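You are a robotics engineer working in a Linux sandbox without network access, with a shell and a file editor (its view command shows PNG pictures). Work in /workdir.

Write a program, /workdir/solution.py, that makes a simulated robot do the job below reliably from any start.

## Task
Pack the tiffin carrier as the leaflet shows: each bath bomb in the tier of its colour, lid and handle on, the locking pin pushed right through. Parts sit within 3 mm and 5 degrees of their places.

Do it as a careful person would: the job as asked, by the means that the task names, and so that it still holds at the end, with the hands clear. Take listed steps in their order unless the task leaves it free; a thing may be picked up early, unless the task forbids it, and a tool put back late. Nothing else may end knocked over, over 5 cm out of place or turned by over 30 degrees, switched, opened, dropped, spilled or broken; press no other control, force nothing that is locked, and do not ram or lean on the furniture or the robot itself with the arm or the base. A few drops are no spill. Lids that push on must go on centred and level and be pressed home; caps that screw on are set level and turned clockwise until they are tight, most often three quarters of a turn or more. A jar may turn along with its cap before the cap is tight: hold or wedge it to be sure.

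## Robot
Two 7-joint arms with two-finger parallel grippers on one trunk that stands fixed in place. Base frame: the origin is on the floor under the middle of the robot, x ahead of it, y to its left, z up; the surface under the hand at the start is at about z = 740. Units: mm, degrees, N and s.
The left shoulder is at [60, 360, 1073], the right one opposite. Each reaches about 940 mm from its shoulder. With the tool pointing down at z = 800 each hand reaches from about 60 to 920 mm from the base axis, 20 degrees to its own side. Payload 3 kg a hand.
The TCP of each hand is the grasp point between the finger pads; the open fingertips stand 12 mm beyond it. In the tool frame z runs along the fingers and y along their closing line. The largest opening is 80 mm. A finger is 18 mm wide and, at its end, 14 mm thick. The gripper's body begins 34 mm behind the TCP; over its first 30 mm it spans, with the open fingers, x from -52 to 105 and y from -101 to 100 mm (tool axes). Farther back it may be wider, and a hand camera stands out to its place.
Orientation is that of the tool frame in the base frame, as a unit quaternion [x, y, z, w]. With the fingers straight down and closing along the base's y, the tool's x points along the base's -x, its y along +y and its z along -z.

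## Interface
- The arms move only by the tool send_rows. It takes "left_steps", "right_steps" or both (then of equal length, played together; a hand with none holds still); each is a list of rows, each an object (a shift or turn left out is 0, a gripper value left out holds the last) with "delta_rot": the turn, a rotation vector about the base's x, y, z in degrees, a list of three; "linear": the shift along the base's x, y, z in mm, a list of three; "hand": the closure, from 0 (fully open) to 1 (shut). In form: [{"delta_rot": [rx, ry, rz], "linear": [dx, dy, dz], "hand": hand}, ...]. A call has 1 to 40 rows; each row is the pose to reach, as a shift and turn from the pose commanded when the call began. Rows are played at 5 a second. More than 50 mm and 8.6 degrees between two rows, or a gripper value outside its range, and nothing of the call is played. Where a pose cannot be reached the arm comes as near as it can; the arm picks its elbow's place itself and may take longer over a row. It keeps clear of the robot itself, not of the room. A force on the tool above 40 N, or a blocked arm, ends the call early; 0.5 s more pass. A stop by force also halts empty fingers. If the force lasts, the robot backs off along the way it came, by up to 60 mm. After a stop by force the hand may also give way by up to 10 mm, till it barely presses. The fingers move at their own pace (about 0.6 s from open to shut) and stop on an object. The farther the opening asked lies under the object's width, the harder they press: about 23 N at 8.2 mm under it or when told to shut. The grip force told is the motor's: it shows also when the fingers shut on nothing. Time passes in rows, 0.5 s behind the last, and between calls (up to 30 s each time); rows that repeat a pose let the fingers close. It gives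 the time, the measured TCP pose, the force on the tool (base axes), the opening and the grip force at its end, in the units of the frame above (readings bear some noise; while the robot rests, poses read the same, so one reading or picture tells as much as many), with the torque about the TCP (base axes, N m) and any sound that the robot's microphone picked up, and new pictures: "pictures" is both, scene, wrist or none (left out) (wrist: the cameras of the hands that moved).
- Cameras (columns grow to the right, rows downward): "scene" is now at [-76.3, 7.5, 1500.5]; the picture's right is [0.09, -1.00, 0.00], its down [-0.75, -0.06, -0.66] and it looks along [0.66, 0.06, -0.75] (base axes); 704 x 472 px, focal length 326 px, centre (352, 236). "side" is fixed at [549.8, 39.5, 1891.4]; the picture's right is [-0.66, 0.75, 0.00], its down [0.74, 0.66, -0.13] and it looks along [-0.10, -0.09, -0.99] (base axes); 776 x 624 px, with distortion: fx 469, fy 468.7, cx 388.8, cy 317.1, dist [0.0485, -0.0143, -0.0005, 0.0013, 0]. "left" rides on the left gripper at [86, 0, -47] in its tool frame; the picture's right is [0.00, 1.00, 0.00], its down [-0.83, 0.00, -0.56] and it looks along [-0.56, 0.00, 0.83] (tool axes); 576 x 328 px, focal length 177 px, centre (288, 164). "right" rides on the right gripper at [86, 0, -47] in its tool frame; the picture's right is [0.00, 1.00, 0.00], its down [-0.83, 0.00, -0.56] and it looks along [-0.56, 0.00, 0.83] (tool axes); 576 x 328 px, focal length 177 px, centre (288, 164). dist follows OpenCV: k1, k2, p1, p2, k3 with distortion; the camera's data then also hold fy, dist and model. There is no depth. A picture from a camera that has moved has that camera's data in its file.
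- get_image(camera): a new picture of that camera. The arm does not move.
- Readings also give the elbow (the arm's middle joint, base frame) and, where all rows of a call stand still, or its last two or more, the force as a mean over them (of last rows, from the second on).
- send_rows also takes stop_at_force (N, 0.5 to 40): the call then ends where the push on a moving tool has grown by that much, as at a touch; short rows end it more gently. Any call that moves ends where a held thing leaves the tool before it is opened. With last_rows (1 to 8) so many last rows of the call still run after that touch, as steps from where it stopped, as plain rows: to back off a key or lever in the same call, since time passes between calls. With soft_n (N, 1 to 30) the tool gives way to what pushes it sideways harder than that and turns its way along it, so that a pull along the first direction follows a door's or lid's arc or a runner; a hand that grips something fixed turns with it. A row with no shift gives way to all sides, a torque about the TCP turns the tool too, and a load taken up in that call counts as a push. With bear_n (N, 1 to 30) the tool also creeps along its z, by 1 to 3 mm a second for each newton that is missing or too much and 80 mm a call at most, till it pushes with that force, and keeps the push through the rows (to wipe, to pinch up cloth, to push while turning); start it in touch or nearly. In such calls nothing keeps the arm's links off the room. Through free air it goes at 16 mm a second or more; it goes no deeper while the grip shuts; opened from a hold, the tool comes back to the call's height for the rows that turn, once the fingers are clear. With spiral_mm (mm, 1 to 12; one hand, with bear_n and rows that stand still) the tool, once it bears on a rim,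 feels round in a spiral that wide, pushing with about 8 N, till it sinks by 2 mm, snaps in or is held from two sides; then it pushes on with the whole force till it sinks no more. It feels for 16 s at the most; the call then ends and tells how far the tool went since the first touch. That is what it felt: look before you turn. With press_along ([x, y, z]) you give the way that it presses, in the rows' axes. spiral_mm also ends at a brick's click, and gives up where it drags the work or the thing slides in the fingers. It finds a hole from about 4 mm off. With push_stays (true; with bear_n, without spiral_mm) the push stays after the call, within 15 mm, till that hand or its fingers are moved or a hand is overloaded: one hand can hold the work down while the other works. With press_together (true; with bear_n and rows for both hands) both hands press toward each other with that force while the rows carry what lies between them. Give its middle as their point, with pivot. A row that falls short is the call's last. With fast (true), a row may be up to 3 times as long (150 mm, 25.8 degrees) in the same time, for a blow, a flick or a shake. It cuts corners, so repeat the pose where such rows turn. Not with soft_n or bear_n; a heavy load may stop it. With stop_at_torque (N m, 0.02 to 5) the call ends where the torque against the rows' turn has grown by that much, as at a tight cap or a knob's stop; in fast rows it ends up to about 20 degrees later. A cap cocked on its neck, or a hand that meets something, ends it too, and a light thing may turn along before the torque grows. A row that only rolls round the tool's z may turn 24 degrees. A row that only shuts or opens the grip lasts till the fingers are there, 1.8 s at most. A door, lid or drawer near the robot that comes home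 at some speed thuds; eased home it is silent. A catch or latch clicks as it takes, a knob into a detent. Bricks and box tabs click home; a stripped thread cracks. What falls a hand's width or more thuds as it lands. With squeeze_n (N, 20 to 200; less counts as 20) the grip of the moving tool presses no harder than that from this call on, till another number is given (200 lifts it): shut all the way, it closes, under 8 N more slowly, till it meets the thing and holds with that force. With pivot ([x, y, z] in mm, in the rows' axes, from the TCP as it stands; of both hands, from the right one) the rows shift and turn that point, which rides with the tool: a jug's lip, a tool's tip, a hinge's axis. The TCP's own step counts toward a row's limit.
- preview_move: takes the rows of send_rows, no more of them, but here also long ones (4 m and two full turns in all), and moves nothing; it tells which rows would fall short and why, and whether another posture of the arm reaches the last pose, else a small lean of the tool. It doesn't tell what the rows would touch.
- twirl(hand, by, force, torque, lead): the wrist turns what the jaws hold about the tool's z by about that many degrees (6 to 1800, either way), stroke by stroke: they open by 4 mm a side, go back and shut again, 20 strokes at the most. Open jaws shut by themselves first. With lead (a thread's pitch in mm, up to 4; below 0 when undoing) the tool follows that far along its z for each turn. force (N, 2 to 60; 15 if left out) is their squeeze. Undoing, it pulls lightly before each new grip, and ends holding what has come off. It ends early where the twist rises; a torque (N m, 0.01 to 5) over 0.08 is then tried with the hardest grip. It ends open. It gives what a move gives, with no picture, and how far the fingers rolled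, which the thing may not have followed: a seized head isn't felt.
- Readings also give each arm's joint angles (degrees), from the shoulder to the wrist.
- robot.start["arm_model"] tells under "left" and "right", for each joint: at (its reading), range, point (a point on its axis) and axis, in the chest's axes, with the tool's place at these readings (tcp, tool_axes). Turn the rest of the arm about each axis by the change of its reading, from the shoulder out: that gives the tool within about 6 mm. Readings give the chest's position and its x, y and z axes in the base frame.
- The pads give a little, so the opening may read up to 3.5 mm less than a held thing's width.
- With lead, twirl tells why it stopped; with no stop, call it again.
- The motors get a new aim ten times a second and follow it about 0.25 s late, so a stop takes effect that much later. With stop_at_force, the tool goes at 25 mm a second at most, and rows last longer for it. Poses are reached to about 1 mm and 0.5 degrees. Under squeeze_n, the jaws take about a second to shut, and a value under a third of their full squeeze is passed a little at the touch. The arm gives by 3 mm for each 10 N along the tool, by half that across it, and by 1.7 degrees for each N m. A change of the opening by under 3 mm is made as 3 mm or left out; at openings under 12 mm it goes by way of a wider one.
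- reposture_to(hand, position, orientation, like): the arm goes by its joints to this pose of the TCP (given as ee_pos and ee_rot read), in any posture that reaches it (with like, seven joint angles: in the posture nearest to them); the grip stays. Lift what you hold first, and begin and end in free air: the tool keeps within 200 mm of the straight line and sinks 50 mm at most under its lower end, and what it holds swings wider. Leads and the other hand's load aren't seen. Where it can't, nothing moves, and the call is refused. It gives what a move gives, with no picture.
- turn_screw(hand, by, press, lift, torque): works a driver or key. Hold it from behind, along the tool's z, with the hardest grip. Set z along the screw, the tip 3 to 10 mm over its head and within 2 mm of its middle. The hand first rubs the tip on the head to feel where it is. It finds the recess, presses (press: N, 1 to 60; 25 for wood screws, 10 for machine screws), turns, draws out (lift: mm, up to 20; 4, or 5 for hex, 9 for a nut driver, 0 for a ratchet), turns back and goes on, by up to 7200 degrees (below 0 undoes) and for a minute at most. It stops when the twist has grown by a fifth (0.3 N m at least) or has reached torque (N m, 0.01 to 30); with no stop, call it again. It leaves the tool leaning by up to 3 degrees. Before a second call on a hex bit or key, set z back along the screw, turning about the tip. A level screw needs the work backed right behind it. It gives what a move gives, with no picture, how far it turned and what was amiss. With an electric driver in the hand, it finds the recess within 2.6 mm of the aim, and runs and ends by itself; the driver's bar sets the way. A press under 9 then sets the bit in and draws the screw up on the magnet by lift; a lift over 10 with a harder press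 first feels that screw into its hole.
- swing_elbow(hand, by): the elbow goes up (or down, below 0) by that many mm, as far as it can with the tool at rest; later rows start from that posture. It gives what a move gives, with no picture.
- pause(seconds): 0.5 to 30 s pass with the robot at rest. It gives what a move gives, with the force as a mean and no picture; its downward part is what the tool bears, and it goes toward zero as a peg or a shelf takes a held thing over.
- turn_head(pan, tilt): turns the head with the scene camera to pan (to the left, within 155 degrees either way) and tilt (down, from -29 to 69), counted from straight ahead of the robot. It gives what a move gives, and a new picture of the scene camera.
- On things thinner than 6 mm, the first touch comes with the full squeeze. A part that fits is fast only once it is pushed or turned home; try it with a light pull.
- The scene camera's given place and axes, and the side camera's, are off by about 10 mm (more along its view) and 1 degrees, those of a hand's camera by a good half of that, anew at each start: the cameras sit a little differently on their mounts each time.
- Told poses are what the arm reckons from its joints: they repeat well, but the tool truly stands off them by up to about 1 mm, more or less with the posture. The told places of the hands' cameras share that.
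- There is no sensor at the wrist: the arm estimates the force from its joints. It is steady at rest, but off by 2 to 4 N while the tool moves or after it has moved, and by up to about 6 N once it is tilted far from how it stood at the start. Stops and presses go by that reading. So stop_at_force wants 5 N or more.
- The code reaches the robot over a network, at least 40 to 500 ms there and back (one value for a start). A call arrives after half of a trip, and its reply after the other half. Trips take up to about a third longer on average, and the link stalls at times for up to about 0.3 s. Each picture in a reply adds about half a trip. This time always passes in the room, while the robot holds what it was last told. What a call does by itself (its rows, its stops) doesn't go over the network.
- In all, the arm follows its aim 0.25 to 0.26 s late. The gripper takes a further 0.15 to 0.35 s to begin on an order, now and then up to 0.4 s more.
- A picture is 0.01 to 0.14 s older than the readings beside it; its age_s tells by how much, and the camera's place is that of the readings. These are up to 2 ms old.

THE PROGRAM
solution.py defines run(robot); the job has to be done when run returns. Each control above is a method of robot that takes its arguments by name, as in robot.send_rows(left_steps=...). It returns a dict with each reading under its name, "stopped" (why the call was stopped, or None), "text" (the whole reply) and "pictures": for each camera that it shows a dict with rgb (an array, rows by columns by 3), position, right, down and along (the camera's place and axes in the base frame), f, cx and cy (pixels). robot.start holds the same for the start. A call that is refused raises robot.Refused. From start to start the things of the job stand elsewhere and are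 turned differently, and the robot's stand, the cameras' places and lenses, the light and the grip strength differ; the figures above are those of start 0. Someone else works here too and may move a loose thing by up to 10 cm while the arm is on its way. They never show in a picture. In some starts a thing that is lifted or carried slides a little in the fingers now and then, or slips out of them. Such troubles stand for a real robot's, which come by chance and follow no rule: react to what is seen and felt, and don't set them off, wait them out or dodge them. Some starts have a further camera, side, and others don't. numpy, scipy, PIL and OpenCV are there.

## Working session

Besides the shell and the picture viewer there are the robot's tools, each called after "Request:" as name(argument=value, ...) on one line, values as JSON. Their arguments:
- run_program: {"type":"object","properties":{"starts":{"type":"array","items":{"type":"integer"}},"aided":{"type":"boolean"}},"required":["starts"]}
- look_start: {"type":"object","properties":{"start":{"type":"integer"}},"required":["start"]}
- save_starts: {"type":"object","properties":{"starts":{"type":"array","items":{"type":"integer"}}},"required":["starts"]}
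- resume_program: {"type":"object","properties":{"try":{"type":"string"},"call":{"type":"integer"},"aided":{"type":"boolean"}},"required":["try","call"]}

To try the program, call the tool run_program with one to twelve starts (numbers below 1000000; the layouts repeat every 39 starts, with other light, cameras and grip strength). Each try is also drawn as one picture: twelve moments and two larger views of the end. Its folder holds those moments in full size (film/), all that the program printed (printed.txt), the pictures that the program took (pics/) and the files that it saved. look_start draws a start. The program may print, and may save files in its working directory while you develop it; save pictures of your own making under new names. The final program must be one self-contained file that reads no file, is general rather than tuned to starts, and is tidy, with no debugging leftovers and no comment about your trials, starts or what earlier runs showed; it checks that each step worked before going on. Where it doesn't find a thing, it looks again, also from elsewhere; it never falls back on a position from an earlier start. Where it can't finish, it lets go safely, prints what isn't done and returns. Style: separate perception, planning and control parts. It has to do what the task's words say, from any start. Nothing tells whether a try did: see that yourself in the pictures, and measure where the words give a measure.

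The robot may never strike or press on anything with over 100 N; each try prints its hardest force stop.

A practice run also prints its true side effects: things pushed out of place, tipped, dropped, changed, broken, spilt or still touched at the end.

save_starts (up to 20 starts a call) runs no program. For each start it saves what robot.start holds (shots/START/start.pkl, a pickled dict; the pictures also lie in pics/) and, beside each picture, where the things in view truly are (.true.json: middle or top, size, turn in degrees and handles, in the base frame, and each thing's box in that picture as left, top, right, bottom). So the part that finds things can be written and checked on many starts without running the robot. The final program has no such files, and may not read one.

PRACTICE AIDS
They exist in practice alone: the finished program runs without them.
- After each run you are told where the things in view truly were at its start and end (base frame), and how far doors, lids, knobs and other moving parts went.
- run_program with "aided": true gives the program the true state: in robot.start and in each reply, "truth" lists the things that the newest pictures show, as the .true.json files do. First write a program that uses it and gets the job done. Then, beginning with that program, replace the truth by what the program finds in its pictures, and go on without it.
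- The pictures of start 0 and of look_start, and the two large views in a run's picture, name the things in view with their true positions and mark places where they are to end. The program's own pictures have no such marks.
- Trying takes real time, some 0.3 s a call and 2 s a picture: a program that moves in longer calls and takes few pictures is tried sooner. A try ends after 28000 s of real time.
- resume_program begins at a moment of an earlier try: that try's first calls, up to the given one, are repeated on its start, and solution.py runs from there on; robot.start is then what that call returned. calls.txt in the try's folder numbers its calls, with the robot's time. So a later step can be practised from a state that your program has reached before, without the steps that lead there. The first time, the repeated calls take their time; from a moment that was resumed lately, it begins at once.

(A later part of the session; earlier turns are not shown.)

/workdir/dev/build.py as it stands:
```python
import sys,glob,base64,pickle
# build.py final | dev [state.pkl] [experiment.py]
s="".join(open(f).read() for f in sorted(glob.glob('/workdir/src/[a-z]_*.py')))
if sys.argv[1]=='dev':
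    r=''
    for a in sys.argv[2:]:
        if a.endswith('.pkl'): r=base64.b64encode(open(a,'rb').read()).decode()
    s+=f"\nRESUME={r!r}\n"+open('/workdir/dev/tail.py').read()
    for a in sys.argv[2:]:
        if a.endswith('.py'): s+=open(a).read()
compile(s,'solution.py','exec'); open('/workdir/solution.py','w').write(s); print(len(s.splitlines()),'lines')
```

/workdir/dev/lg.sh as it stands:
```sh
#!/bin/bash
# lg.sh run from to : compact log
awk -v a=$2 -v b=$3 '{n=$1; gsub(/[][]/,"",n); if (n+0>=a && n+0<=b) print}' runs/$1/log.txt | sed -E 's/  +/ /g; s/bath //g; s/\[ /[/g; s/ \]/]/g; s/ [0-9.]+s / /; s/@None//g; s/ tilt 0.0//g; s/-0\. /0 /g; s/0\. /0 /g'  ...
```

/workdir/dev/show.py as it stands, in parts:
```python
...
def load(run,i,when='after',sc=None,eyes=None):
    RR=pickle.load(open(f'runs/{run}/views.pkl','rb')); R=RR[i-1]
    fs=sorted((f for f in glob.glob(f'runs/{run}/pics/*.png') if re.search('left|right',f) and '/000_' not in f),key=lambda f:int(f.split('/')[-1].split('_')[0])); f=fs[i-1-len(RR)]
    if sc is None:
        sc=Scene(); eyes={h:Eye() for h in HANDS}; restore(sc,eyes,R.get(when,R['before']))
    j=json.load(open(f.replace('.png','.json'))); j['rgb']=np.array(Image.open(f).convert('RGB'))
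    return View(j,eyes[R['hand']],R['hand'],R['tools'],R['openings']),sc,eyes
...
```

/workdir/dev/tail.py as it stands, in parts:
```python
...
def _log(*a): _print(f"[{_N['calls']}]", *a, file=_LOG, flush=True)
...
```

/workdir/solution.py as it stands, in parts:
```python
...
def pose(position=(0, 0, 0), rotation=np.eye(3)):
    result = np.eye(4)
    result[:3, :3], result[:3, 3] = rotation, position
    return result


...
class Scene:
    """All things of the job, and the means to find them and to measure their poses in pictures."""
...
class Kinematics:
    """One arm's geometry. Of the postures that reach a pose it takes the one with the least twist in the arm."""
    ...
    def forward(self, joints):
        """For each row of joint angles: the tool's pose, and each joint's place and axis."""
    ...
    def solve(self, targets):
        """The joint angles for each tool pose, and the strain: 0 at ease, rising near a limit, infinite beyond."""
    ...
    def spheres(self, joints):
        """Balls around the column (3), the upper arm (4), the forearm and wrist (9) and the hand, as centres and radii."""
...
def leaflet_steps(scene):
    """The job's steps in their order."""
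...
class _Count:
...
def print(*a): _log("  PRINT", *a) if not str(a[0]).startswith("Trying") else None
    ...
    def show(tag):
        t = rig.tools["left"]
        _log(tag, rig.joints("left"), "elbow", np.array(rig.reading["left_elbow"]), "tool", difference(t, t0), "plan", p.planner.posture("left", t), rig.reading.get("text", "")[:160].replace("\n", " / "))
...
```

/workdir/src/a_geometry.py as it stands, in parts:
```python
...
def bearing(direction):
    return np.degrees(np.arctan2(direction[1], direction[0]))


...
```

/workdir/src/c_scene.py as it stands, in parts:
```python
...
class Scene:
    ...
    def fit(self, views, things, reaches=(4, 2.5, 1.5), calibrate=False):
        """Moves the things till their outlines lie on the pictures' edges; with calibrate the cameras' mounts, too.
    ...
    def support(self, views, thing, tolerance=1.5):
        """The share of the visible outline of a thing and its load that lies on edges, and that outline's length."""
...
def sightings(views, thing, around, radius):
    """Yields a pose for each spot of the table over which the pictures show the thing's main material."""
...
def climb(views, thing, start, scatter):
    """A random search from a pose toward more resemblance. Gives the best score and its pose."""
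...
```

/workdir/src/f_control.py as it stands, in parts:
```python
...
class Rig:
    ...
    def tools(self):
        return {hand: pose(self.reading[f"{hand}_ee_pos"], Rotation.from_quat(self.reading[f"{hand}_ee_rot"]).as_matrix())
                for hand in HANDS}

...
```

```bash
cd /workdir && dev/lg.sh 031_start17 190 204 'slide True' 170 | head -20; echo ...; dev/lg.sh 031_start17 555 666 'slide True\|route\|align\|cpu\|grip\| left \[' 175 | head -64
```

```text
[190] go left [583. 381. 837.] [0.8 0.2] [67 51 -69 127 65 53 -88] dq 70.0
[191] pic [47] green tier [610.9 411.3 740.] yaw 136.1 sup 0.90/138 ERR [-0.1 0.3 0.] 0.1
[191] in_tier 47 green tier True [2. 8.] ERR [-0.1 -0.1 -0.8]
[193] pic [47, 48] green tier [610.6 411.3 740.] yaw 136.0 sup 0.90/276 ERR [-0.4 0.3 0.] 0.0
[195] grip left 0 -> 3.2 42.9
[197] pic [49] green tier@left slip [-0.8 0 0.5 0.1 -0.2 -0.6] sup 0.87/144 ERR [0.1 -0.3 -0.8] -0.4
[197] cpu 1s
[197] ADVANCE green tier left []
[197] route left [581. 381. 817.] [581. 381. 862.] [490 113. 998.] [490 113. 978.] [2, 24, 1] 8s
[201] go left [490 113. 978.] [0.6 0.3] [127 12 -98 135 16 47 -164] dq 98.0
[201] align [0 -70 195.2]
[202] TRUEMOVE leaflet [848. 86. 873. -84. 0.] -> [879. 80 873. -89. 0.] tool [490.3 113.5 978.2]
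[202] pic [50] frame [490 140.8 740.] yaw -1.1 sup 0.83/119 ERR [0 -0.2 -0.1] -0.1
[202] pic [50] green tier@left slip [-2.7 0.5 5.4 1.2 -0.3 -1.8] sup 0.86/142 ERR [-0.4 -0.5 -1.2] -0.2 T2
[204] pic [51] frame [489.9 141. 740.] yaw -1.0 sup 0.80/118 ERR [-0.1 0 -0.1] -0.0
[204] pic [51] green tier@left slip [-2.3 0.3 5.5 1.2 -0.2 -1.8] sup 0.82/142 ERR [-0.3 -0.4 -1.2] -0.2
[204] left [-0.1 0.5 -0.6 0.1 0.1 0.1]
...
[556] pic [155] handle@right slip [1. -0.4 -0.6 0.6 -0.2 -0.] sup 0.89/127 ERR [0.2 0.1 0.7] 0.1
[556] ADVANCE handle right []
[560] go right [491. 140 1006.] [0.7 0.2] [20 27 34 96 -17 62 -121] dq 34.0
[561] pic [156] frame [492. 141.2 740.] yaw 1.2 sup 0.63/185 ERR [1. 0.2 -0.1] 0.2
[561] pic [156] handle@right slip [0.6 -0.3 -0.3 -0.9 0.1 -0.1] sup 0.76/103 ERR [0.3 0.4 -0.4] 0.0 T1
[563] pic [157] frame [492.1 140.8 740.] yaw 1.4 sup 0.59/187 ERR [1.1 -0.2 -0.1] 0.4
[563] pic [157] handle@right slip [0.7 -0.1 0 -1.1 0.2 0.] sup 0.73/96 ERR [0.5 0.4 0.2] -0.0
[565] pic [158] frame [491.9 140.9 740.] yaw 1.3 sup 0.63/189 ERR [0.9 -0.1 -0.1] 0.3
[565] pic [158] handle@right slip [1.1 -0.1 -0.3 -1.2 -0.4 -0.1] sup 0.76/103 ERR [0.1 0.5 0.2] 0.4 T1
[567] pic [159] frame [492.1 141.1 740.] yaw 1.2 sup 0.62/182 ERR [1.1 0.1 -0.1] 0.2
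[567] pic [159] handle@right slip [0.9 -0.2 -0.4 -1.4 -0.1 -0.1] sup 0.77/101 ERR [0.4 0.7 -0.2] 0.5
[569] pic [160] frame [492.2 140.8 740.] yaw 1.3 sup 0.60/187 ERR [1.2 -0.2 -0.1] 0.3
[569] pic [160] handle@right slip [0.6 0.2 0.4 -1.6 0.2 -0.] sup 0.76/100 ERR [0.3 0.3 -0.8] 0.4
[571] pic [161] frame [492.3 141.1 740.] yaw 1.3 sup 0.61/202 ERR [1.3 0.1 -0.1] 0.3
[571] pic [161] handle@right slip [0.7 0 0.3 -1.6 0 -0.3] sup 0.76/101 ERR [0.4 0.3 -0.2] 0.7
[573] pic [162] frame [492. 141. 740.] yaw 1.2 sup 0.61/198 ERR [1. 0 -0.1] 0.2
[573] pic [162] handle@right slip [0.6 -0.2 0.4 -1.9 0.1 0.] sup 0.78/101 ERR [-0.1 0.5 -0.8] -0.1 T1
[575] pic [163] frame [492.2 141. 740.] yaw 1.2 sup 0.63/194 ERR [1.2 0 -0.1] 0.2
[575] pic [163] handle@right slip [0.4 0 0.5 -2.1 0.3 0.1] sup 0.74/100 ERR [-0.2 0.7 -0.] -0.2 T1
[575] at [-0.5 0.5 179.4]
[577] pic [164] frame [492.5 141.1 740.] yaw 1.2 sup 0.63/208 ERR [1.5 0.1 -0.1] 0.2
[577] pic [164] handle@right slip [0.3 0 0.8 -2.4 0.5 -0.] sup 0.77/106 ERR [-0.3 0.6 -0.6] -0.1
[577] at [-0.4 0.1 163.9]
[580] pic [165] frame [491.7 140.7 740.] yaw 1.1 sup 0.63/262 ERR [0.7 -0.3 -0.1] 0.1
[580] track [165] handle@frame [0.7 0.9 163.8] yaw -180.0 tilt 1.8 sup 0.83/105 ERR [-0.6 0 -0.7] 0.1 T1
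[580] ADVANCE locking pin None []
[586] go right [602. -160 804.] [0.3 0.3] [9 32 4 119 65 42 45] dq 14.0
[587] pic [166] locking pin [599. -108. 761.7] yaw 93.1 tilt 0.3 sup 0.88/99 ERR [-0.6 0.8 -1.] 0.1
[589] pic [166, 167] locking pin [598.9 -107.9 761.7] yaw 93.0 tilt 0.3 sup 0.93/215 ERR [-0.7 0.9 -1.] 0.0
[593] pic [168] locking pin@right slip [-0.4 -0.2 -0.3 0 0 0.] sup 0.91/135 ERR [-0.6 1.4 0.1] -0.2 T1
[593] ADVANCE locking pin right []
[596] TROUBLE the right arm didn't get there: it fell short
[596] ADVANCE locking pin right []
[597] TROUBLE the right arm didn't get there: it fell short
[597] ADVANCE locking pin right []
[598] TROUBLE the right arm didn't get there: it fell short
[598] ADVANCE locking pin right []
[599] TROUBLE the right arm didn't get there: it fell short
[599] ADVANCE locking pin right []
[601] go right [446. -66. 792.] [0.7 0.3] [19 28 9 128 45 47 34] dq 3.0
[602] pic [169] locking pin@right slip [-0.7 -0.5 -0.3 0.2 0 -0.1] sup 0.94/137 ERR [-0.7 0.4 -0.6] 0.5 T3
[604] pic [170] locking pin@right slip [-0.6 -0.2 -0.4 0.1 0 -0.1] sup 0.92/136 ERR [-0.8 0.5 -0.1] 0.6 T3
[607] pic [171] locking pin [435.9 -54.3 746.6] yaw 135.6 tilt 2.2 sup 0.68/106 ERR [-0.7 0.6 -0.3] -0.4 T5
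[607] ADVANCE locking pin None []
[609] go right [471. -89. 800.] [0.5 0.4] [17 28 7 126 42 51 34] dq 4.0
[610] pic [172] locking pin [435.8 -54.6 746.6] yaw 135.7 tilt 2.2 sup 0.63/106 ERR [-0.9 0.2 -0.3] -0.3 T5
[612] pic [172, 173] locking pin [435.7 -54.4 746.6] yaw 135.6 tilt 2.2 sup 0.75/231 ERR [-0.9 0.4 -0.3] -0.4 T5
[616] pic [174] locking pin@right slip [0 -0.4 0.1 -0.3 0 0.3] sup 0.87/129 ERR [-1.1 1.2 -0.5] 0.4 T5
[616] ADVANCE locking pin right []
[619] TROUBLE the right arm didn't get there: it fell short
[619] ADVANCE locking pin right []
[620] TROUBLE the right arm didn't get there: it fell short
[620] ADVANCE locking pin right []
[621] TROUBLE the right arm didn't get there: it fell short
[621] ADVANCE locking pin right []
[622] TROUBLE the right arm didn't get there: it fell short
[622] ADVANCE locking pin right []
[624] go right [446. -66. 792.] [0.8 0.4] [17 28 10 128 44 47 34] dq 1.0
[625] pic [175] locking pin@right slip [0 -0.2 0 -0.2 0 0.2] sup 0.90/128 ERR [-0.9 0.6 -0.2] 0.0 T5
[627] pic [176] locking pin@right slip [-0.2 -0.3 0 -0.2 0 0.2] sup 0.84/129 ERR [-0.5 0.9 -0.7] 0.1 T4
[630] pic [177] locking pin [437.6 -53.6 746.6] yaw 135.9 tilt 2.2 sup 0.60/107 ERR [-1.2 0.1 -0.3] -0.1 T30
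[630] ADVANCE locking pin None []
[632] go right [473. -88. 800.] [0.6 0.4] [17 28 7 125 42 52 34] dq 4.0
[633] pic [178] locking pin [438.5 -52.9 746.6] yaw 136.1 tilt 2.2 sup 0.76/106 ERR [-0.5 0.6 -0.3] 0.1 T30
```

```bash
cd /workdir && dev/lg.sh 031_start17 593 600 'xx' 200; cat > dev/t_reach2.py <<'EOF'
import sys,pickle,numpy as np
exec(open('solution.py').read().split('RESUME=')[0]); np.set_printoptions(precision=1,suppress=True,linewidth=200)
st=pickle.load(open('runs/031_start17/state597.pkl','rb'))
K=Kinematics(st['model']['right'],pose(st['chest'][0],np.transpose(st['chest'][1])))
print(K.ranges.T, K.usable.T)
print(st['grasp'][0])
fr=st['things']['frame'][1]; pin=st['things']['locking pin'][1]
sc=Scene(); step=leaflet_steps(sc)[-1]
for w in step.ways:
    T=[fr@s@inv(pin) for s in (w[0],w[-1])]
    j,s=K.solve(T)
    if np.isfinite(s).all(): print(T[0][:3,3],T[0][:3,2].round(2),j[0],s,j[1])
EOF
python dev/t_reach2.py; grep -n "^59[4-7] " runs/031_start17/calls.txt
```

```text
[593] pic [168] locking pin@right slip [-0.4 -0.2 -0.3 0 0 0.] sup 0.91/135 ERR [-0.6 1.4 0.1] -0.2 T1
[593] cpu 4s
[593] ADVANCE locking pin right []
[593] route right [600 -124. 796.] [600 -124. 842.] [286. 137. 916.] [2, 36] 5s
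[596] TROUBLE the right arm didn't get there: it fell short
[596] ADVANCE locking pin right []
[596] route right [282. 107. 899.] [286. 137. 916.] [3] 0s
[597] TROUBLE the right arm didn't get there: it fell short
[597] ADVANCE locking pin right []
[597] route right [282. 107. 899.] [286. 137. 916.] [3] 0s
[598] TROUBLE the right arm didn't get there: it fell short
[598] ADVANCE locking pin right []
[598] route right [282. 107. 899.] [286. 137. 916.] [3] 0s
[599] TROUBLE the right arm didn't get there: it fell short
[599] ADVANCE locking pin right []
[599] route right [282. 107. 899.] [446. -66. 792.] [28] 1s
[[-164.  -99. -164.    6. -164.  -33. -209.]
 [ 164.   99.  164.  174.  164.  179.  119.]] [[-130.  -80.  -70.   38. -100.  -23. -199.]
 [ 130.   85.   70.  179.  100.  150.  109.]]
[[  0.8  -0.    0.6 -15.6]
 [ -0.   -1.   -0.    0. ]
 [  0.6   0.   -0.8   0. ]
 [  0.    0.    0.    1. ]]
[286.4 136.6 916.2] [ 0.6  0.  -0.8] [ 78.4  12.   -6.  131.6 -63.3  41.6 -57.2] [0.3 0.3] [ 68.7  19.9 -11.3 121.5 -64.7  32.5 -67.8]
[286.4 136.6 916.3] [ 0.7 -0.2 -0.7] [ 82.3  16.2  -6.7 125.  -52.6  54.7 -73. ] [0. 0.] [ 72.1  23.2 -10.9 115.8 -55.3  47.  -83. ]
[286.4 136.6 916.2] [ 0.6  0.2 -0.7] [ 73.6   9.9  -4.7 135.5 -81.6  31.1 -34.5] [1.6 1.9] [ 63.1  18.8  -9.8 123.7 -84.6  20.7 -43.3]
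[286.4 136.6 916.3] [ 0.7 -0.4 -0.7] [ 85.5  22.   -7.4 116.9 -46.8  68.4 -85.2] [0. 0.] [ 75.3  28.4 -11.2 108.3 -50.9  61.3 -94.4]
[286.4 136.7 916.4] [ 0.7 -0.5 -0.5] [ 88.2  29.   -8.3 108.2 -44.1  81.6 -95.9] [0. 0.] [  78.3   34.9  -12.   100.   -49.3   74.8 -104.5]
594:594 1147.4 s send_rows
595:595 1152.2 s send_rows
596:596 1155.5 s send_rows
597:597 1156.6 s send_rows
```

```bash
cd /workdir && cat > dev/x1.py <<'EOF'
def experiment(p):
    rig = p.rig; R = rig.robot
    _log(rig.reading.get("text", "")[-900:])
    t = rig.tools["right"]
    for d in ((4, 30, 17), (0, 20, 0), (0, 0, 20), (-20, 0, 0), (20, 30, 17), (50, 30, 17), (0, -30, 0)):
        _log(d, R.preview_move(right_steps=[{"linear": list(d)}])["text"][:330].replace("\n", " / "))
    _log(R.preview_move(right_steps=[{"linear": [4, 30, 17]}]).keys())
    p.finish = lambda: None
EOF
python dev/build.py dev runs/031_start17/state597.pkl dev/x1.py; ls runs/031_start17/film
```

```text
1856 lines
00_0s.png
01_39s.png
02_98s.png
03_144s.png
04_209s.png
05_304s.png
06_423s.png
07_582s.png
08_805s.png
09_943s.png
10_1109s.png
11_1282s.png
```

Request:
resume_program(try="031_start17", call=597, aided=true)

```text
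start 17: the program ran to its end; ended at 1157 s after 8 calls; force stops 0; side effects: tk pin is still touched; picture: runs/033_start17/film.png
truly, at the start (base frame, mm): tiffin frame middle [490.0, 141.0, 834.0], turned -1.0 degrees; green tier middle [614.0, 412.0, 759.0], turned 136.0 degrees; green bath bomb middle [366.0, -14.0, 751.0], turned -70.0 degrees; yellow tier middle [370.0, 284.0, 759.0], turned -47.0 degrees; yellow bath bomb middle [457.0, -226.0, 751.0], turned 158.0 degrees; pink tier middle [636.0, 110.0, 759.0], turned 39.0 degrees; pink bath bomb middle [393.0, -129.0, 751.0], turned -84.0 degrees; blue tier middle [383.0, 423.0, 759.0], turned -8.0 degrees; blue bath bomb middle [485.0, -1.0, 751.0], turned -15.0 degrees; tiffin lid middle [606.0, -227.0, 755.0], turned 72.0 degrees; tiffin handle middle [639.0, -53.0, 786.0], turned -87.0 degrees; locking pin middle [597.0, -59.0, 763.0], turned -87.0 degrees; handle rest middle [619.0, -55.0, 752.0], turned -87.0 degrees; leaflet middle [848.0, 86.0, 873.0], turned -84.0 degrees
truly, at the end (base frame, mm): tiffin frame middle [491.0, 141.0, 834.0], turned 1.0 degrees; green tier middle [492.0, 141.0, 765.0], turned 1.0 degrees; green bath bomb middle [493.0, 148.0, 764.0], turned 147.0 degrees; yellow tier middle [492.0, 141.0, 799.0], turned 1.0 degrees; yellow bath bomb middle [493.0, 142.0, 798.0], turned -110.0 degrees; pink tier middle [491.0, 141.0, 833.0], turned 1.0 degrees; pink bath bomb middle [489.0, 142.0, 832.0], turned -172.0 degrees; blue tier middle [491.0, 141.0, 867.0], turned 1.0 degrees; blue bath bomb middle [493.0, 141.0, 866.0], turned 58.0 degrees; tiffin lid middle [492.0, 141.0, 895.0], turned 66.0 degrees; tiffin handle middle [492.0,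 141.0, 942.0], turned 1.0 degrees; locking pin middle [344.0, 88.0, 900.0], turned 163.0 degrees; handle rest middle [619.0, -54.0, 752.0], turned -87.0 degrees
calls 605 pics 0 undone [green bath bomb, locking pin] troubles [] moves []
```

```bash
cd /workdir && cut -c1-420 runs/033_start17/log.txt | tail -32
```

```text
[597] 330.3]
left_ee_rot: [-0.001, 1.0, -0.002, -0.001]
left_contact_force: [1.2, 0.7, 0.5]
left_torque: [-0.14, 0.04, -0.05]
left_grip_width: 12.2
left_grasp_force: 0.0
left_joint angles: [-10.8, -32.7, -0.6, 111.8, -0.1, 101.1, -11.2]
left_elbow: [-39.9, 342.1, 1383.0]
right_ee_pos: [282.3, 106.9, 899.4]
right_ee_rot: [0.927, -0.099, 0.321, 0.165]
right_contact_force: [-1.2, -1.7, 0.5]
right_torque: [0.0, -0.08, 0.23]
right_grip_width: 13.6
right_grasp_force: 43.2
right_joint angles: [45.4, 22.0, 32.7, 121.8, -54.4, 71.5, -56.4]
right_elbow: [157.1, -199.1, 1339.9]
right hand out of reach, approached as far as the arm can: row 1 (row 1: the arm would meet the other arm; short by 11.0 mm and 6.0 degrees)
right joints allow a turn about the tool's z of: [80.0, -160.0]
chest position: [0.0, 0.1, 1073.2]
chest axes: [[1.0, 0.0, 0.0], [0.0, 1.0, 0.0], [0.0, 0.0, 1.0]]
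head pan, tilt: [11.3, 51.3]
[598] (4, 30, 17) right hand would fall short: row 1 (row 1: the arm would meet the other arm; short by 35.0 mm and 0.0 degrees; no clear posture reaches the last pose from here; it does with the tool turned by [12.0, -1.0, 9.0] degrees about the base axes)
[599] (0, 20, 0) right hand would fall short: row 1 (row 1: the arm would meet the other arm; short by 20.0 mm and 0.0 degrees; no clear posture reaches the last pose from here; it does with the tool turned by [12.0, -1.0, 9.0] degrees about the base axes)
[600] (0, 0, 20) right hand would fall short: row 1 (row 1: the arm would meet the other arm; short by 20.0 mm and 0.0 degrees; no clear posture reaches the last pose from here; it does with the tool turned by [12.0, -1.0, 9.0] degrees about the base axes)
[601] (-20, 0, 0) right hand would fall short: row 1 (row 1: the arm would meet the other arm; short by 20.0 mm and 0.0 degrees; no clear posture reaches the last pose from here; it does with the tool turned by [12.0, -1.0, 9.0] degrees about the base axes)
[602] (20, 30, 17) right hand would fall short: row 1 (row 1: the arm would meet the other arm; short by 40.0 mm and 0.0 degrees; no clear posture reaches the last pose from here; it does with the tool turned by [12.0, -1.0, 9.0] degrees about the base axes)
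[603] (50, 30, 17) every row is in reach
[604] (0, -30, 0) every row is in reach
[605] dict_keys(['stopped', 'text', 'right hand would fall short', 'truth', 'pictures'])
```

View /workdir/runs/033_start17/film.png

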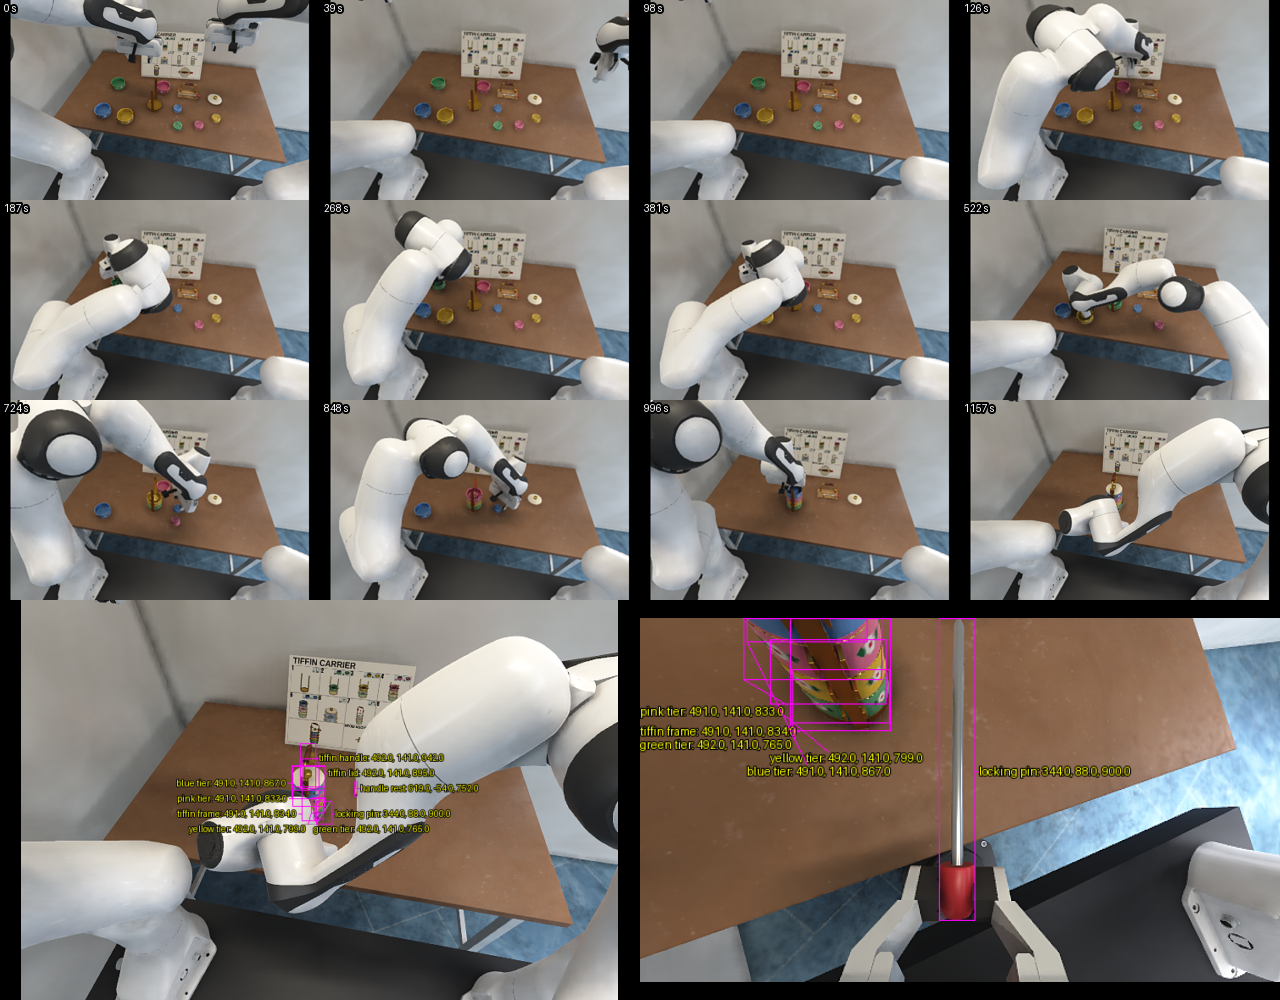

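```bash
cd /workdir && cat > dev/t_reach2.py <<'EOF'
import sys,pickle,numpy as np
exec(open('solution.py').read().split('RESUME=')[0]); np.set_printoptions(precision=1,suppress=True,linewidth=200)
st=pickle.load(open('runs/031_start17/state597.pkl','rb'))
ch=pose(st['chest'][0],np.transpose(st['chest'][1]))
R,L=(Kinematics(st['model'][h],ch) for h in ('right','left'))
jl=np.array([-10.8,-32.7,-0.6,111.8,-0.1,101.1,-11.2])
cl,rl=L.spheres(jl)
print(L.forward(jl[None])[1][0], L.forward(jl[None])[2][0])
for jr in ([45.4,22.0,32.7,121.8,-54.4,71.5,-56.4],[82.3,16.2,-6.7,125.,-52.6,54.7,-73.],[78.4,12.,-6.,131.6,-63.3,41.6,-57.2]):
    cr,rr=R.spheres(np.array(jr))
    g=norm(cr[0][:,None]-cl[0],axis=-1)-rr[:,None]-rl
    for k in np.argsort(g.ravel())[:4]:
        i,j=np.unravel_index(k,g.shape); print(i,cr[0][i],rr[i],'|',j,cl[0][j],rl[j],g[i,j].round())
    print(R.forward(np.array([jr]))[1][0][4:], R.forward(np.array([jr]))[2][0][5])
EOF
python dev/t_reach2.py
```

```text
[[  60.   360.1 1073.2]
 [  60.   360.1 1073.2]
 [-107.7  328.1 1339.2]
 [ -39.6  342.  1383.6]
 [ 314.7  413.7 1537.3]
 [ 314.7  413.7 1537.3]
 [ 400.7  430.5 1430. ]] [[ 0.   0.  -1. ]
 [-0.2  1.   0. ]
 [ 0.5  0.1 -0.8]
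 [-0.2  1.  -0. ]
 [-1.  -0.2 -0.2]
 [-0.2  1.  -0. ]
 [ 0.   0.   1. ]]
16 [ 138.6  201.3 1088. ] 55 | 3 [  60.   360.1 1073.2] 85 38.0
16 [ 138.6  201.3 1088. ] 55 | 4 [  27.1  354.1 1175.6] 85 68.0
16 [ 138.6  201.3 1088. ] 55 | 2 [ 60.  360.1 973.2] 85 71.0
17 [ 172.3  179.1 1043.7] 55 | 3 [  60.   360.1 1073.2] 85 75.0
[[ 182.1  112.1 1101. ]
 [ 182.1  112.1 1101. ]
 [ 225.8  144.   973.4]] [-0.8 -0.4 -0.4]
16 [ 122.1  183.9 1104.6] 55 | 3 [  60.   360.1 1073.2] 85 49.0
16 [ 122.1  183.9 1104.6] 55 | 4 [  27.1  354.1 1175.6] 85 68.0
19 [201.8 223.3 995.3] 42 | 2 [ 60.  360.1 973.2] 85 71.0
17 [ 160.9  172.7 1060.2] 55 | 3 [  60.   360.1 1073.2] 85 73.0
[[ 174.3   98.4 1106.9]
 [ 174.3   98.4 1106.9]
 [ 222.4  155.   990. ]] [-0.7 -0.5 -0.5]
19 [ 202.   199.8 1015.8] 42 | 2 [ 60.  360.1 973.2] 85 91.0
19 [ 202.   199.8 1015.8] 42 | 3 [  60.   360.1 1073.2] 85 95.0
16 [ 122.9  133.3 1111.5] 55 | 3 [  60.   360.1 1073.2] 85 98.0
22 [243.7 207.6 966. ] 46 | 2 [ 60.  360.1 973.2] 85 108.0
[[ 191.6   60.7 1105.5]
 [ 191.6   60.7 1105.5]
 [ 222.6  135.2  992.8]] [-0.6 -0.6 -0.5]
```

```bash
cd /workdir && python - <<'EOF'
import pickle,numpy as np
np.set_printoptions(precision=1,suppress=True)
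RR=pickle.load(open('runs/031_start17/views.pkl','rb'))
print([(R['calls'],R['truth']['leaflet']['centre'][0]) for R in RR if 'leaflet' in R['truth']][:22])
print(RR[30]['before']['things']['leaflet'][1][:3,3], RR[0]['truth'].get('leaflet'))
EOF
dev/lg.sh 031_start17 60 202 'xx' 150 | grep "go \|repost" | awk '{print}' | cut -c1-120 | tail -22; grep -h "TRUEMOVE leaflet" runs/0*/log.txt | sed -E 's/ +/ /g'
```

```text
[(8, 848.0), (11, 848.0), (16, 848.0), (24, 848.0), (26, 848.0), (34, 848.0), (36, 848.0), (56, 848.0), (60, 848.0), (75, 848.0), (77, 848.0), (81, 848.0), (84, 848.0), (86, 848.0), (88, 848.0), (92, 848.0), (94, 848.0), (103, 848.0), (105, 848.0), (116, 848.0), (118, 848.0), (127, 848.0)]
[570.1 690.2 740. ] None
[64] go left [366. -14. 815.] [0.8 0.4] [91 23 -36 138 32 26 -77] dq 41.0
[74] go left [614. 412. 817.] [0.8 0.4] [53 49 -60 120 60 50 -148] dq 60.0
[83] go left [603. 390 838.] [0.6 0.1] [73 66 -74 125 74 54 22] dq 90.0
[85] go left [589. 419. 838.] [0.6 0.3] [65 52 -70 130 80 49 -73] dq 76.0
[87] go left [638. 420 838.] [0.2 0.3] [45 49 -57 109 48 62 -201] dq 58.0
[91] go left [606. 410 828.] [0.4 0.5] [64 62 -72 121 73 62 -31] dq 73.0
[102] go left [607. 410 828.] [0.5 0.2] [64 62 -72 121 73 61 -32] dq 73.0
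[115] go left [607. 410 828.] [0.7 0.4] [52 42 -57 123 54 45 -201] dq 57.0
[126] go left [608. 411. 828.] [0.7 0.3] [52 42 -56 123 54 44 -201] dq 57.0
[138] go left [610 411. 828.] [0.5 0.3] [63 62 -72 121 73 62 -28] dq 73.0
[152] go left [609. 411. 828.] [0.6 0.1] [63 60 -71 121 72 60 -29] dq 72.0
[156] go left [608. 408. 828.] [0.7 0.4] [53 43 -57 123 54 44 -189] dq 58.0
[168] go left [608. 409. 828.] [0.6 0.3] [64 62 -72 121 73 61 -16] dq 73.0
[179] go left [609. 409. 828.] [0.6 0.4] [64 62 -72 121 73 61 -13] dq 73.0
[190] go left [583. 381. 837.] [0.8 0.2] [67 51 -69 127 65 53 -88] dq 70.0
[201] go left [490 113. 978.] [0.6 0.3] [127 12 -98 135 16 47 -164] dq 98.0
[202] TRUEMOVE leaflet [848. 86. 873. -84. 0.] -> [879. 80. 873. -89. 0.] tool [490.3 113.5 978.2]
```

```bash
cd /workdir && dev/lg.sh 031_start23 148 156 'xx' 170 | head -14; dev/lg.sh 031_start23 352 372 'slide True\|route' 170 | head -14; dev/lg.sh 031_start11 186 204 'slide True\|route' 170 | head -14; grep TROUBLE runs/031_start11/log.txt | sed -E 's/ +TROUBLE the//' | tail -n +8 | tr '\n' ' ' | cut -c1-1500
```

```text
[149] pic [46] yellow tier@left slip [-0.4 0.4 1.9 1.1 1.4 0.] sup 0.86/122 ERR [-0.3 0.4 -1.5] -0.7
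[149] cpu False ERR [-0.8 -0.2 -2.2]
[149] ADVANCE yellow tier left []
[149] route left [486. 100 817.] [486. 100 837.] [360 98. 864.] [360 98. 819.] [1, 14, 2] 4s
[152] go left [360 98. 819.] [0.5 0.4] [-2 11 38 156 -18 17 -127] dq 42.0
[152] align [360 140 775.]
[153] pic [47] yellow tier@left slip [1. 0.5 13.1 -1.2 1.3 -1.6] sup 0.58/124 ERR [-0.7 1.6 -3.1] -0.1 T7
[153] TROUBLE the yellow tier isn't over its place
[154] slide True miss [0.1 0.1 0.4 0 -0.1 0.] F [1.2 1.4 -3.3]
[154] ADVANCE yellow tier left []
[154] route left [360 98. 842.] [360 98. 992.] [516. -53. 1010.] [516. -53. 990.] [5, 11, 1] 7s
[352] grip right 12.8 -> 12.8 0.0
[354] pic [113] locking pin [559.9 10.8 746.6] yaw 90.2 tilt 15.2 sup 0.95/99 ERR [-1.3 0.7 -0.3] 0.2 T12
[354] cpu 4s
[354] ADVANCE locking pin None []
[354] LOSE locking pin {'name': 'locking pin', 'centre': [561.0, 60.0, 745.0], 'size': [139.0, 14.0, 14.0], 'yaw': -90.0, 'tilt': 12, 'foot_top_z': [734.0, 757.0]}
[354] TROUBLE the locking pin can't be taken as it seems to lie
[354] ADVANCE locking pin None [locking pin]
[357] go right [400 -430 1330.] [0.7 0.4] [5 -34 -10 112 -6 101 -5] dq 16.0
[360] go left [518. 35. 892.] [0.8 0.5] [-3 22 39 124 -21 40 19] dq 39.0
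[365] go left [605. -6. 892.] [0.6 0.4] [-14 49 58 100 -48 59 -138] dq 58.0
[366] FIND [114, 115] locking pin True ERR [-1.1 1.2 -0.3] -0.1 T12
[366] cpu 2s
[366] ADVANCE locking pin None []
[367] grip right 26 -> 25.8 0.0
[186] STOPPED send_rows stopped in row 21 (left hand): the force on the tool changed by as much as was asked; the 
[186] slide False miss [-0.3 0.9 -0.9 -0.2 0 0.2] F [-1.3 1.1 -0.2]
[187] FIND [57] frame True ERR [5. 162.4 -0.1] -76.4
[187] pic [57] frame [359. 240.4 740.] yaw 117.6 sup 0.50/41 ERR [5. 162.4 -0.1] -76.4
[187] pic [57] green tier@left slip [-1. -0.7 2.7 -1. -0.6 -0.4] sup 0.55/147 ERR [-0.4 0.8 -1.6] 0.1
[187] at [-142. 80.3 4.4]
[188] grip left 12.3 -> 12.1 0.1
[190] FIND [58] frame False ERR [5. 162.4 -0.1] -76.4
[190] LOSE frame {'name': 'tiffin frame', 'centre': [354.0, 78.0, 834.0], 'size': [99.0, 88.0, 188.0], 'yaw': 14.0, 'tilt': 0, 'foot_top_z': [740.0, 928.0]}
[190] TROUBLE the frame isn't where it was
[190] ADVANCE yellow bomb None [frame]
[193] go left [296. 131. 1008.] [0.6 0.3] [-5 -52 49 160 40 66 72] dq 49.0
[197] go left [436. 212. 942.] [0.8 0.3] [25 -12 -3 154 -1 38 -178] dq 3.0
[198] FIND [59, 60] frame True ERR [-0.3 0.1 -0.1] 0.3
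[190] frame isn't where it was [208] yellow bath bomb has left the fingers [292] pink bath bomb isn't over its place [313] pink tier has left the fingers [329] pink tier has moved [340] fingers missed the pink bath bomb [351] fingers missed the pink bath bomb [362] fingers missed the pink bath bomb [377] fingers missed the pink bath bomb [392] fingers missed the pink bath bomb [399] pink bath bomb has moved [411] fingers missed the pink bath bomb [421] hand met something on its way to the pink bath bomb [476] blue bath bomb stayed in the fingers [477] left arm didn't get there: stopped in row 3 (left hand): the held thing left the tool; the commanded pose is now the measured one [477] blue bath bomb has left the fingers [495] fingers missed the blue bath bomb [502] blue bath bomb has moved [515] fingers missed the blue bath bomb [528] fingers missed the blue bath bomb [540] fingers missed the blue bath bomb [554] fingers missed the blue bath bomb [566] fingers missed the blue bath bomb [668] right arm didn't get there: stopped in row 9 (right hand): the held thing left the tool; the commanded pose is now the measured one [668] locking pin has left the fingers 
```

```bash
cd /workdir && dev/lg.sh 031_start11 178 187 'xx' 150 | head -14; cat > dev/t_leaf.py <<'EOF'
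import pickle,glob,sys,numpy as np
for d in sorted(glob.glob('runs/02[6-9]*')+glob.glob('runs/03[01]*')) if len(sys.argv)<2 else ['runs/'+a for a in sys.argv[1:]]:
    try: RR=pickle.load(open(d+'/views.pkl','rb'))
    except Exception: continue
    out=[]
    for n,off in (('leaflet',78),('handle rest',0)):
        t=next((R['truth'][n] for R in RR if n in R['truth']),None); P=RR[min(25,len(RR)-1)]['before']['things'][n][1]
        out.append('None' if P is None else 'notruth' if t is None else str(((P@[0,off,0,1])[:2]-t['centre'][:2]).round().astype(int))+f" {(np.degrees(np.arctan2(P[1,0],P[0,0]))-t['yaw']+180)%360-180:.0f}")
    print(d[5:],*out,sep=' | ')
EOF
python dev/t_leaf.py; python dev/show.py 031_start11 56:frame 57:frame 57 sc=1 cols=2 raw=1
```

```text
[180] go left [361. 52. 979.] [0.6 0.2] [28 -13 18 147 5 46 -124] dq 17.0
[180] align [0 -70 195.2]
[181] pic [54] frame [354.3 79.6 740.] yaw 14.7 sup 0.85/128 ERR [0.3 0.6 -0.1] -0.3
[181] pic [54] green tier@left slip [-0.4 -0.7 0.5 0.6 0 -0.9] sup 0.81/145 ERR [0.4 1.1 -0.] 0.7 T1
[181] left [0.7 -0.5 0.2 -1. -0.2 0.]
[182] slide True miss [-0.1 0.6 -0.1 -0.2 0 0.2] F [-1.4 -0.9 -3.3]
[182] align [0 0 170.2]
[183] pic [55] frame [353. 78.6 740.] yaw 14.5 sup 0.81/94 ERR [-1. -0.4 -0.1] -0.5
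[183] pic [55] green tier@left slip [-0.5 -0.4 0.2 0.8 -0.4 -0.9] sup 0.74/132 ERR [0.2 0.8 -0.8] 0.6
[183] left [-1. -0.3 0 -0.3 -0.4 -0.]
[184] slide True miss [0 0.3 0.1 -0.2 0 0.2] F [-2.8 2.3 -2.3]
[185] pic [56] frame [353.3 78.8 740.] yaw 14.2 sup 0.74/102 ERR [-0.7 -0.2 -0.1] -0.8
[185] pic [56] green tier@left slip [-0.7 -0.4 0.2 0.8 -0.5 -1.] sup 0.72/125 ERR [-0.1 1. 0.] 0.6
[185] at [0.5 0.3 155.]
026_start3 | [-15   3] 1 | [-1  1] -180
026_start6 | [-13  -3] 0 | [ 0 -1] 179
027_start1 | [-203  723] 92 | [-1  0] 180
027_start2 | [-226  674] 91 | [ 0 -1] 180
027_start4 | [-16   0] -0 | [ 0 -1] 180
027_start5 | [-17   0] 0 | [-2  0] 179
027_start6 | [-13  -2] 0 | [ 0 -1] 180
027_start7 | [-17  -1] -0 | [0 0] -180
028_start11 | [-18  -1] -0 | [0 0] 180
028_start16 | [-16  -1] -0 | [0 0] -180
028_start24 | [-18   1] 0 | [-1  0] -180
028_start30 | [-13   1] 1 | [-1 -1] 180
028_start37 | [-18  -1] 0 | [-1  0] -180
028_start7 | [-16  -1] -0 | [0 0] 180
029_start16 | [-16  -1] -0 | [0 0] -180
030_start13 | [-15  -1] 0 | [0 0] -180
030_start24 | [-18   1] 0 | [-1  0] -180
030_start37 | [-18  -1] 0 | [-1  0] -180
030_start38 | [-15  -1] 0 | [0 0] 180
030_start7 | [-17  -1] -0 | [0 0] 180
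030_start8 | [-241  720] 90 | [0 1] 180
031_start11 | [-18  -1] -0 | [0 0] -180
031_start15 | [-17  -2] -0 | [-1 -1] 180
031_start17 | [-278  682] 84 | [0 1] -0
031_start18 | [-17   0] -0 | [0 0] -0
031_start21 | [-17   4] -0 | [-1  0] 180
031_start23 | [-16   1] -0 | [0 0] 0
```

View /workdir/dev/m0.png

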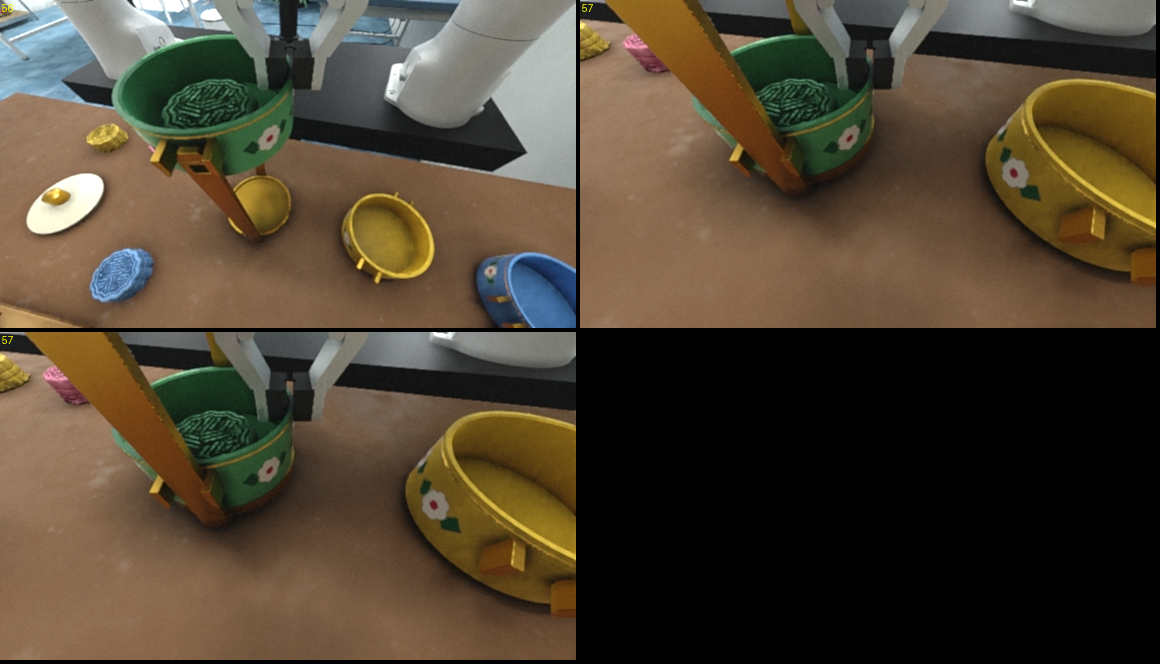

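```bash
cd /workdir && cat dev/rv.py; cat dev/show.py | head -30
```

```text
import sys; sys.path.insert(0,'dev')
from ba0 import *
from PIL import ImageDraw
CAL={'left':np.array([-4.74,.98,-6.23,-.22,-.32,.75]),'right':np.array([2.6,3.3,-4.3,-.33,-.33,.42])}
def grid(f,O,A,B,ur,vr,s,gain=1.0,step=5):
    v=load(f); c=CAL['left' if 'left' in f else 'right']; A=np.array(A,float);B=np.array(B,float)
    w,h=int((ur[1]-ur[0])*s),int((vr[1]-vr[0])*s)
    im,_,_=rect(v,c,np.array(O)+A*ur[0]+B*vr[1],A/s,-B/s,w,h)
    im=Image.fromarray((255*np.clip(im/255.*gain,0,1)**.8).astype(np.uint8)); d=ImageDraw.Draw(im)
    for u in range(int(np.ceil(ur[0]/step))*step,int(ur[1])+1,step):
        d.text(((u-ur[0])*s+2,0),str(u),fill=(0,255,255))
        for t in range(int(np.ceil(vr[0]/step))*step,int(vr[1])+1,step):
            x,y=(u-ur[0])*s,(vr[1]-t)*s; d.line([x-2,y,x+2,y],fill=(0,255,255)); d.line([x,y-2,x,y+2],fill=(0,255,255)); d.text((0,y),str(t),fill=(0,255,255))
    return im
def sheet(ims,cols,out='dev/a.png'):
    rows=[ims[i:i+cols] for i in range(0,len(ims),cols)]
    W=Image.new('RGB',(max(sum(i.width+4 for i in r) for r in rows),sum(max(i.height for i in r)+4 for r in rows))); y=0
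    for r in rows:
        x=0
        for i in r: W.paste(i,(x,y)); x+=i.width+4
        y+=max(i.height for i in r)+4
    W.save(out)
def ax(a): return np.array([np.cos(np.radians(a)),np.sin(np.radians(a)),0]),np.array([-np.sin(np.radians(a)),np.cos(np.radians(a)),0])
Z=np.array([0,0,1.])
# show.py run index[:thing,thing] ... [opts sc=2 cols=3 when=after full=1 raw=1]
exec(open('/workdir/dev/common.py').read())
def restore(sc,eyes,st):
    by={t.name:t for t in sc.things}; by.update({'None':None,'left':'left','right':'right'})
    for n,(par,po) in st['things'].items(): by[n].parent,by[n].pose,by[n].gripped=by[par],po,po
    for h,(c,hu) in st['eyes'].items(): eyes[h].correction,eyes[h].table_hues=c,hu
    return by
def load(run,i,when='after',sc=None,eyes=None):
    RR=pickle.load(open(f'runs/{run}/views.pkl','rb')); R=RR[i-1]
    fs=sorted((f for f in glob.glob(f'runs/{run}/pics/*.png') if re.search('left|right',f) and '/000_' not in f),key=lambda f:int(f.split('/')[-1].split('_')[0])); f=fs[i-1-len(RR)]
    if sc is None:
        sc=Scene(); eyes={h:Eye() for h in HANDS}; restore(sc,eyes,R.get(when,R['before']))
    j=json.load(open(f.replace('.png','.json'))); j['rgb']=np.array(Image.open(f).convert('RGB'))
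    return View(j,eyes[R['hand']],R['hand'],R['tools'],R['openings']),sc,eyes
def named(sc,n): return [t for t in sc.things if all(w in t.name for w in n.split('_'))][0]
if __name__=='__main__' and 'show' in sys.argv[0]:
    o=dict(a.split('=') for a in sys.argv[2:] if '=' in a); ims=[]
    for a in sys.argv[2:]:
        if '=' in a: continue
        i,*n=a.split(':'); v,sc,_=load(sys.argv[1],int(i),o.get('when','after'))
        th=[named(sc,x) for x in n[0].split(',')] if n else sc.known()
        if 'raw' in o: th=[]
        im=overlay(v,sc,th,sc=float(o.get('sc',2)),full=not n or 'full' in o,gain=float(o.get('gain',1.3)))
        if 'box' in o: im=im.crop([float(x)*float(o.get('sc',2)) for x in o['box'].split(',')])
        ImageDraw.Draw(im).text((2,2),i,fill=(255,255,0)); ims.append(im)
    sheet(ims,int(o.get('cols',3)))
```

```bash
cd /workdir && cat dev/common.py | head -12; cat > dev/t_leaf2.py <<'EOF'
import sys; args=sys.argv[1:]; sys.argv=['x']
exec(open('/workdir/dev/show.py').read())
for run in args:
    v,sc,eyes=load(run,20,'before'); RR=pickle.load(open(f'runs/{run}/views.pkl','rb'))
    views=[load(run,i,sc=sc,eyes=eyes)[0] for i in range(1,13)]
    t=next(R['truth']['leaflet'] for R in RR if 'leaflet' in R['truth']); print(run,t['centre'],t['yaw'],t['size'])
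    L=sc.leaflet; L.pose=None
    for s in sightings(views,L,None,150):
        score,P=climb(views,L,s,scatter_on_table); L.pose=P; sc.fit(views,[L],(6,4,2.5))
        print('  ',s[:2,3],'->',P[:2,3].round(),round(bearing(P[:,0])),'score %.2f'%score,'fit',L.pose[:2,3].round(),round(bearing(L.pose[:,0])),'%.2f/%d'%sc.support(views,L,2)); L.pose=None
EOF
python dev/t_leaf2.py 031_start17 030_start8 027_start1 027_start2 031_start21
```

```text
import sys,glob,json,pickle,time,os,re
os.environ.setdefault('OMP_NUM_THREADS','1'); os.environ.setdefault('OPENBLAS_NUM_THREADS','1')
for f in sorted(glob.glob('/workdir/src/[a-f]_*.py')): exec(compile(open(f).read(),f,'exec'))
from PIL import Image, ImageDraw
cv2.setNumThreads(1)
np.set_printoptions(suppress=True,linewidth=200,precision=2)
MOUNT0=pose((85.8,0,-47.7),np.array([[0,1,0],[-0.8263,0,-0.5632],[-0.5632,0,0.8263]]).T)
def LV(f,eyes,opening=80):
    j=json.load(open(f.replace('.png','.json'))); j['rgb']=np.array(Image.open(f).convert('RGB')); h='left' if 'left' in f else 'right'
    v=View(j,eyes[h],h,{},{h:opening}); v.tools[h]=v.told@inv(MOUNT0); v.name=f; return v
def truth(s):
    T={}
031_start17 [848.0, 86.0, 873.0] -84.0 [420.0, 193.0, 265.0]
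   [ 150. -133.] -> [191. -10.] -90 score 1.08 fit [189. -13.] -91 0.05/777
   [1020.  272.] -> [996. 371.] -90 score 1.07 fit [989. 370.] -90 0.28/318
   [ 955. -403.] -> [1003. -378.] 89 score 1.36 fit [ 992. -375.] 90 0.49/330
   [600. 667.] -> [573. 693.] 0 score 2.04 fit [571. 690.] 0 0.61/265
030_start8 [905.0, -49.0, 873.0] -90.0 [420.0, 193.0, 265.0]
   [150. -73.] -> [321.  16.] 91 score 1.61 fit [322.   8.] 90 0.53/746
   [1145.  272.] -> [1051.  387.] -90 score 2.01 fit [1042.  388.] -90 0.52/284
   [ 925. -198.] -> [814. -54.] -90 score 2.92 fit [814. -49.] -90 0.72/620
   [615. 667.] -> [664. 594.] 0 score 2.14 fit [666. 593.] 0 0.64/320
027_start1 [789.0, 44.0, 873.0] -92.0 [420.0, 193.0, 265.0]
   [ 150. -148.] -> [210. -62.] 89 score 1.75 fit [221. -61.] 90 0.44/424
   [ 735. -728.] -> [ 653. -552.] 179 score 2.38 fit [ 658. -553.] -180 0.45/415
   [840. -73.] -> [694.  49.] -92 score 3.31 fit [694.  47.] -92 0.73/921
   [ 905. -418.] -> [ 952. -406.] 85 score 0.95 fit [ 942. -402.] 90 0.35/334
027_start2 [795.0, 93.0, 873.0] -91.0 [420.0, 193.0, 265.0]
   [ 150. -128.] -> [ 209. -108.] 90 score 1.79 fit [ 223. -111.] 90 0.41/454
   [ 740. -728.] -> [ 714. -552.] 178 score 2.25 fit [ 721. -551.] -180 0.61/376
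   [ 920. -413.] -> [ 951. -402.] 89 score 1.26 fit [ 941. -401.] 90 0.40/371
   [845.  17.] -> [701. 100.] -91 score 3.35 fit [700.  94.] -91 0.70/937
031_start21 [883.0, 138.0, 873.0] -101.0 [420.0, 193.0, 265.0]
   [ 150. -133.] -> [199.  78.] -91 score 1.05 fit [204.  77.] -92 0.04/932
   [1050. -408.] -> [1044. -309.] -90 score 2.26 fit [1036. -310.] -90 0.52/321
   [900.  42.] -> [792. 155.] -102 score 3.16 fit [790. 157.] -101 0.71/730
   [610. 667.] -> [591. 694.] 0 score 2.00 fit [589. 692.] 0 0.62/260
```

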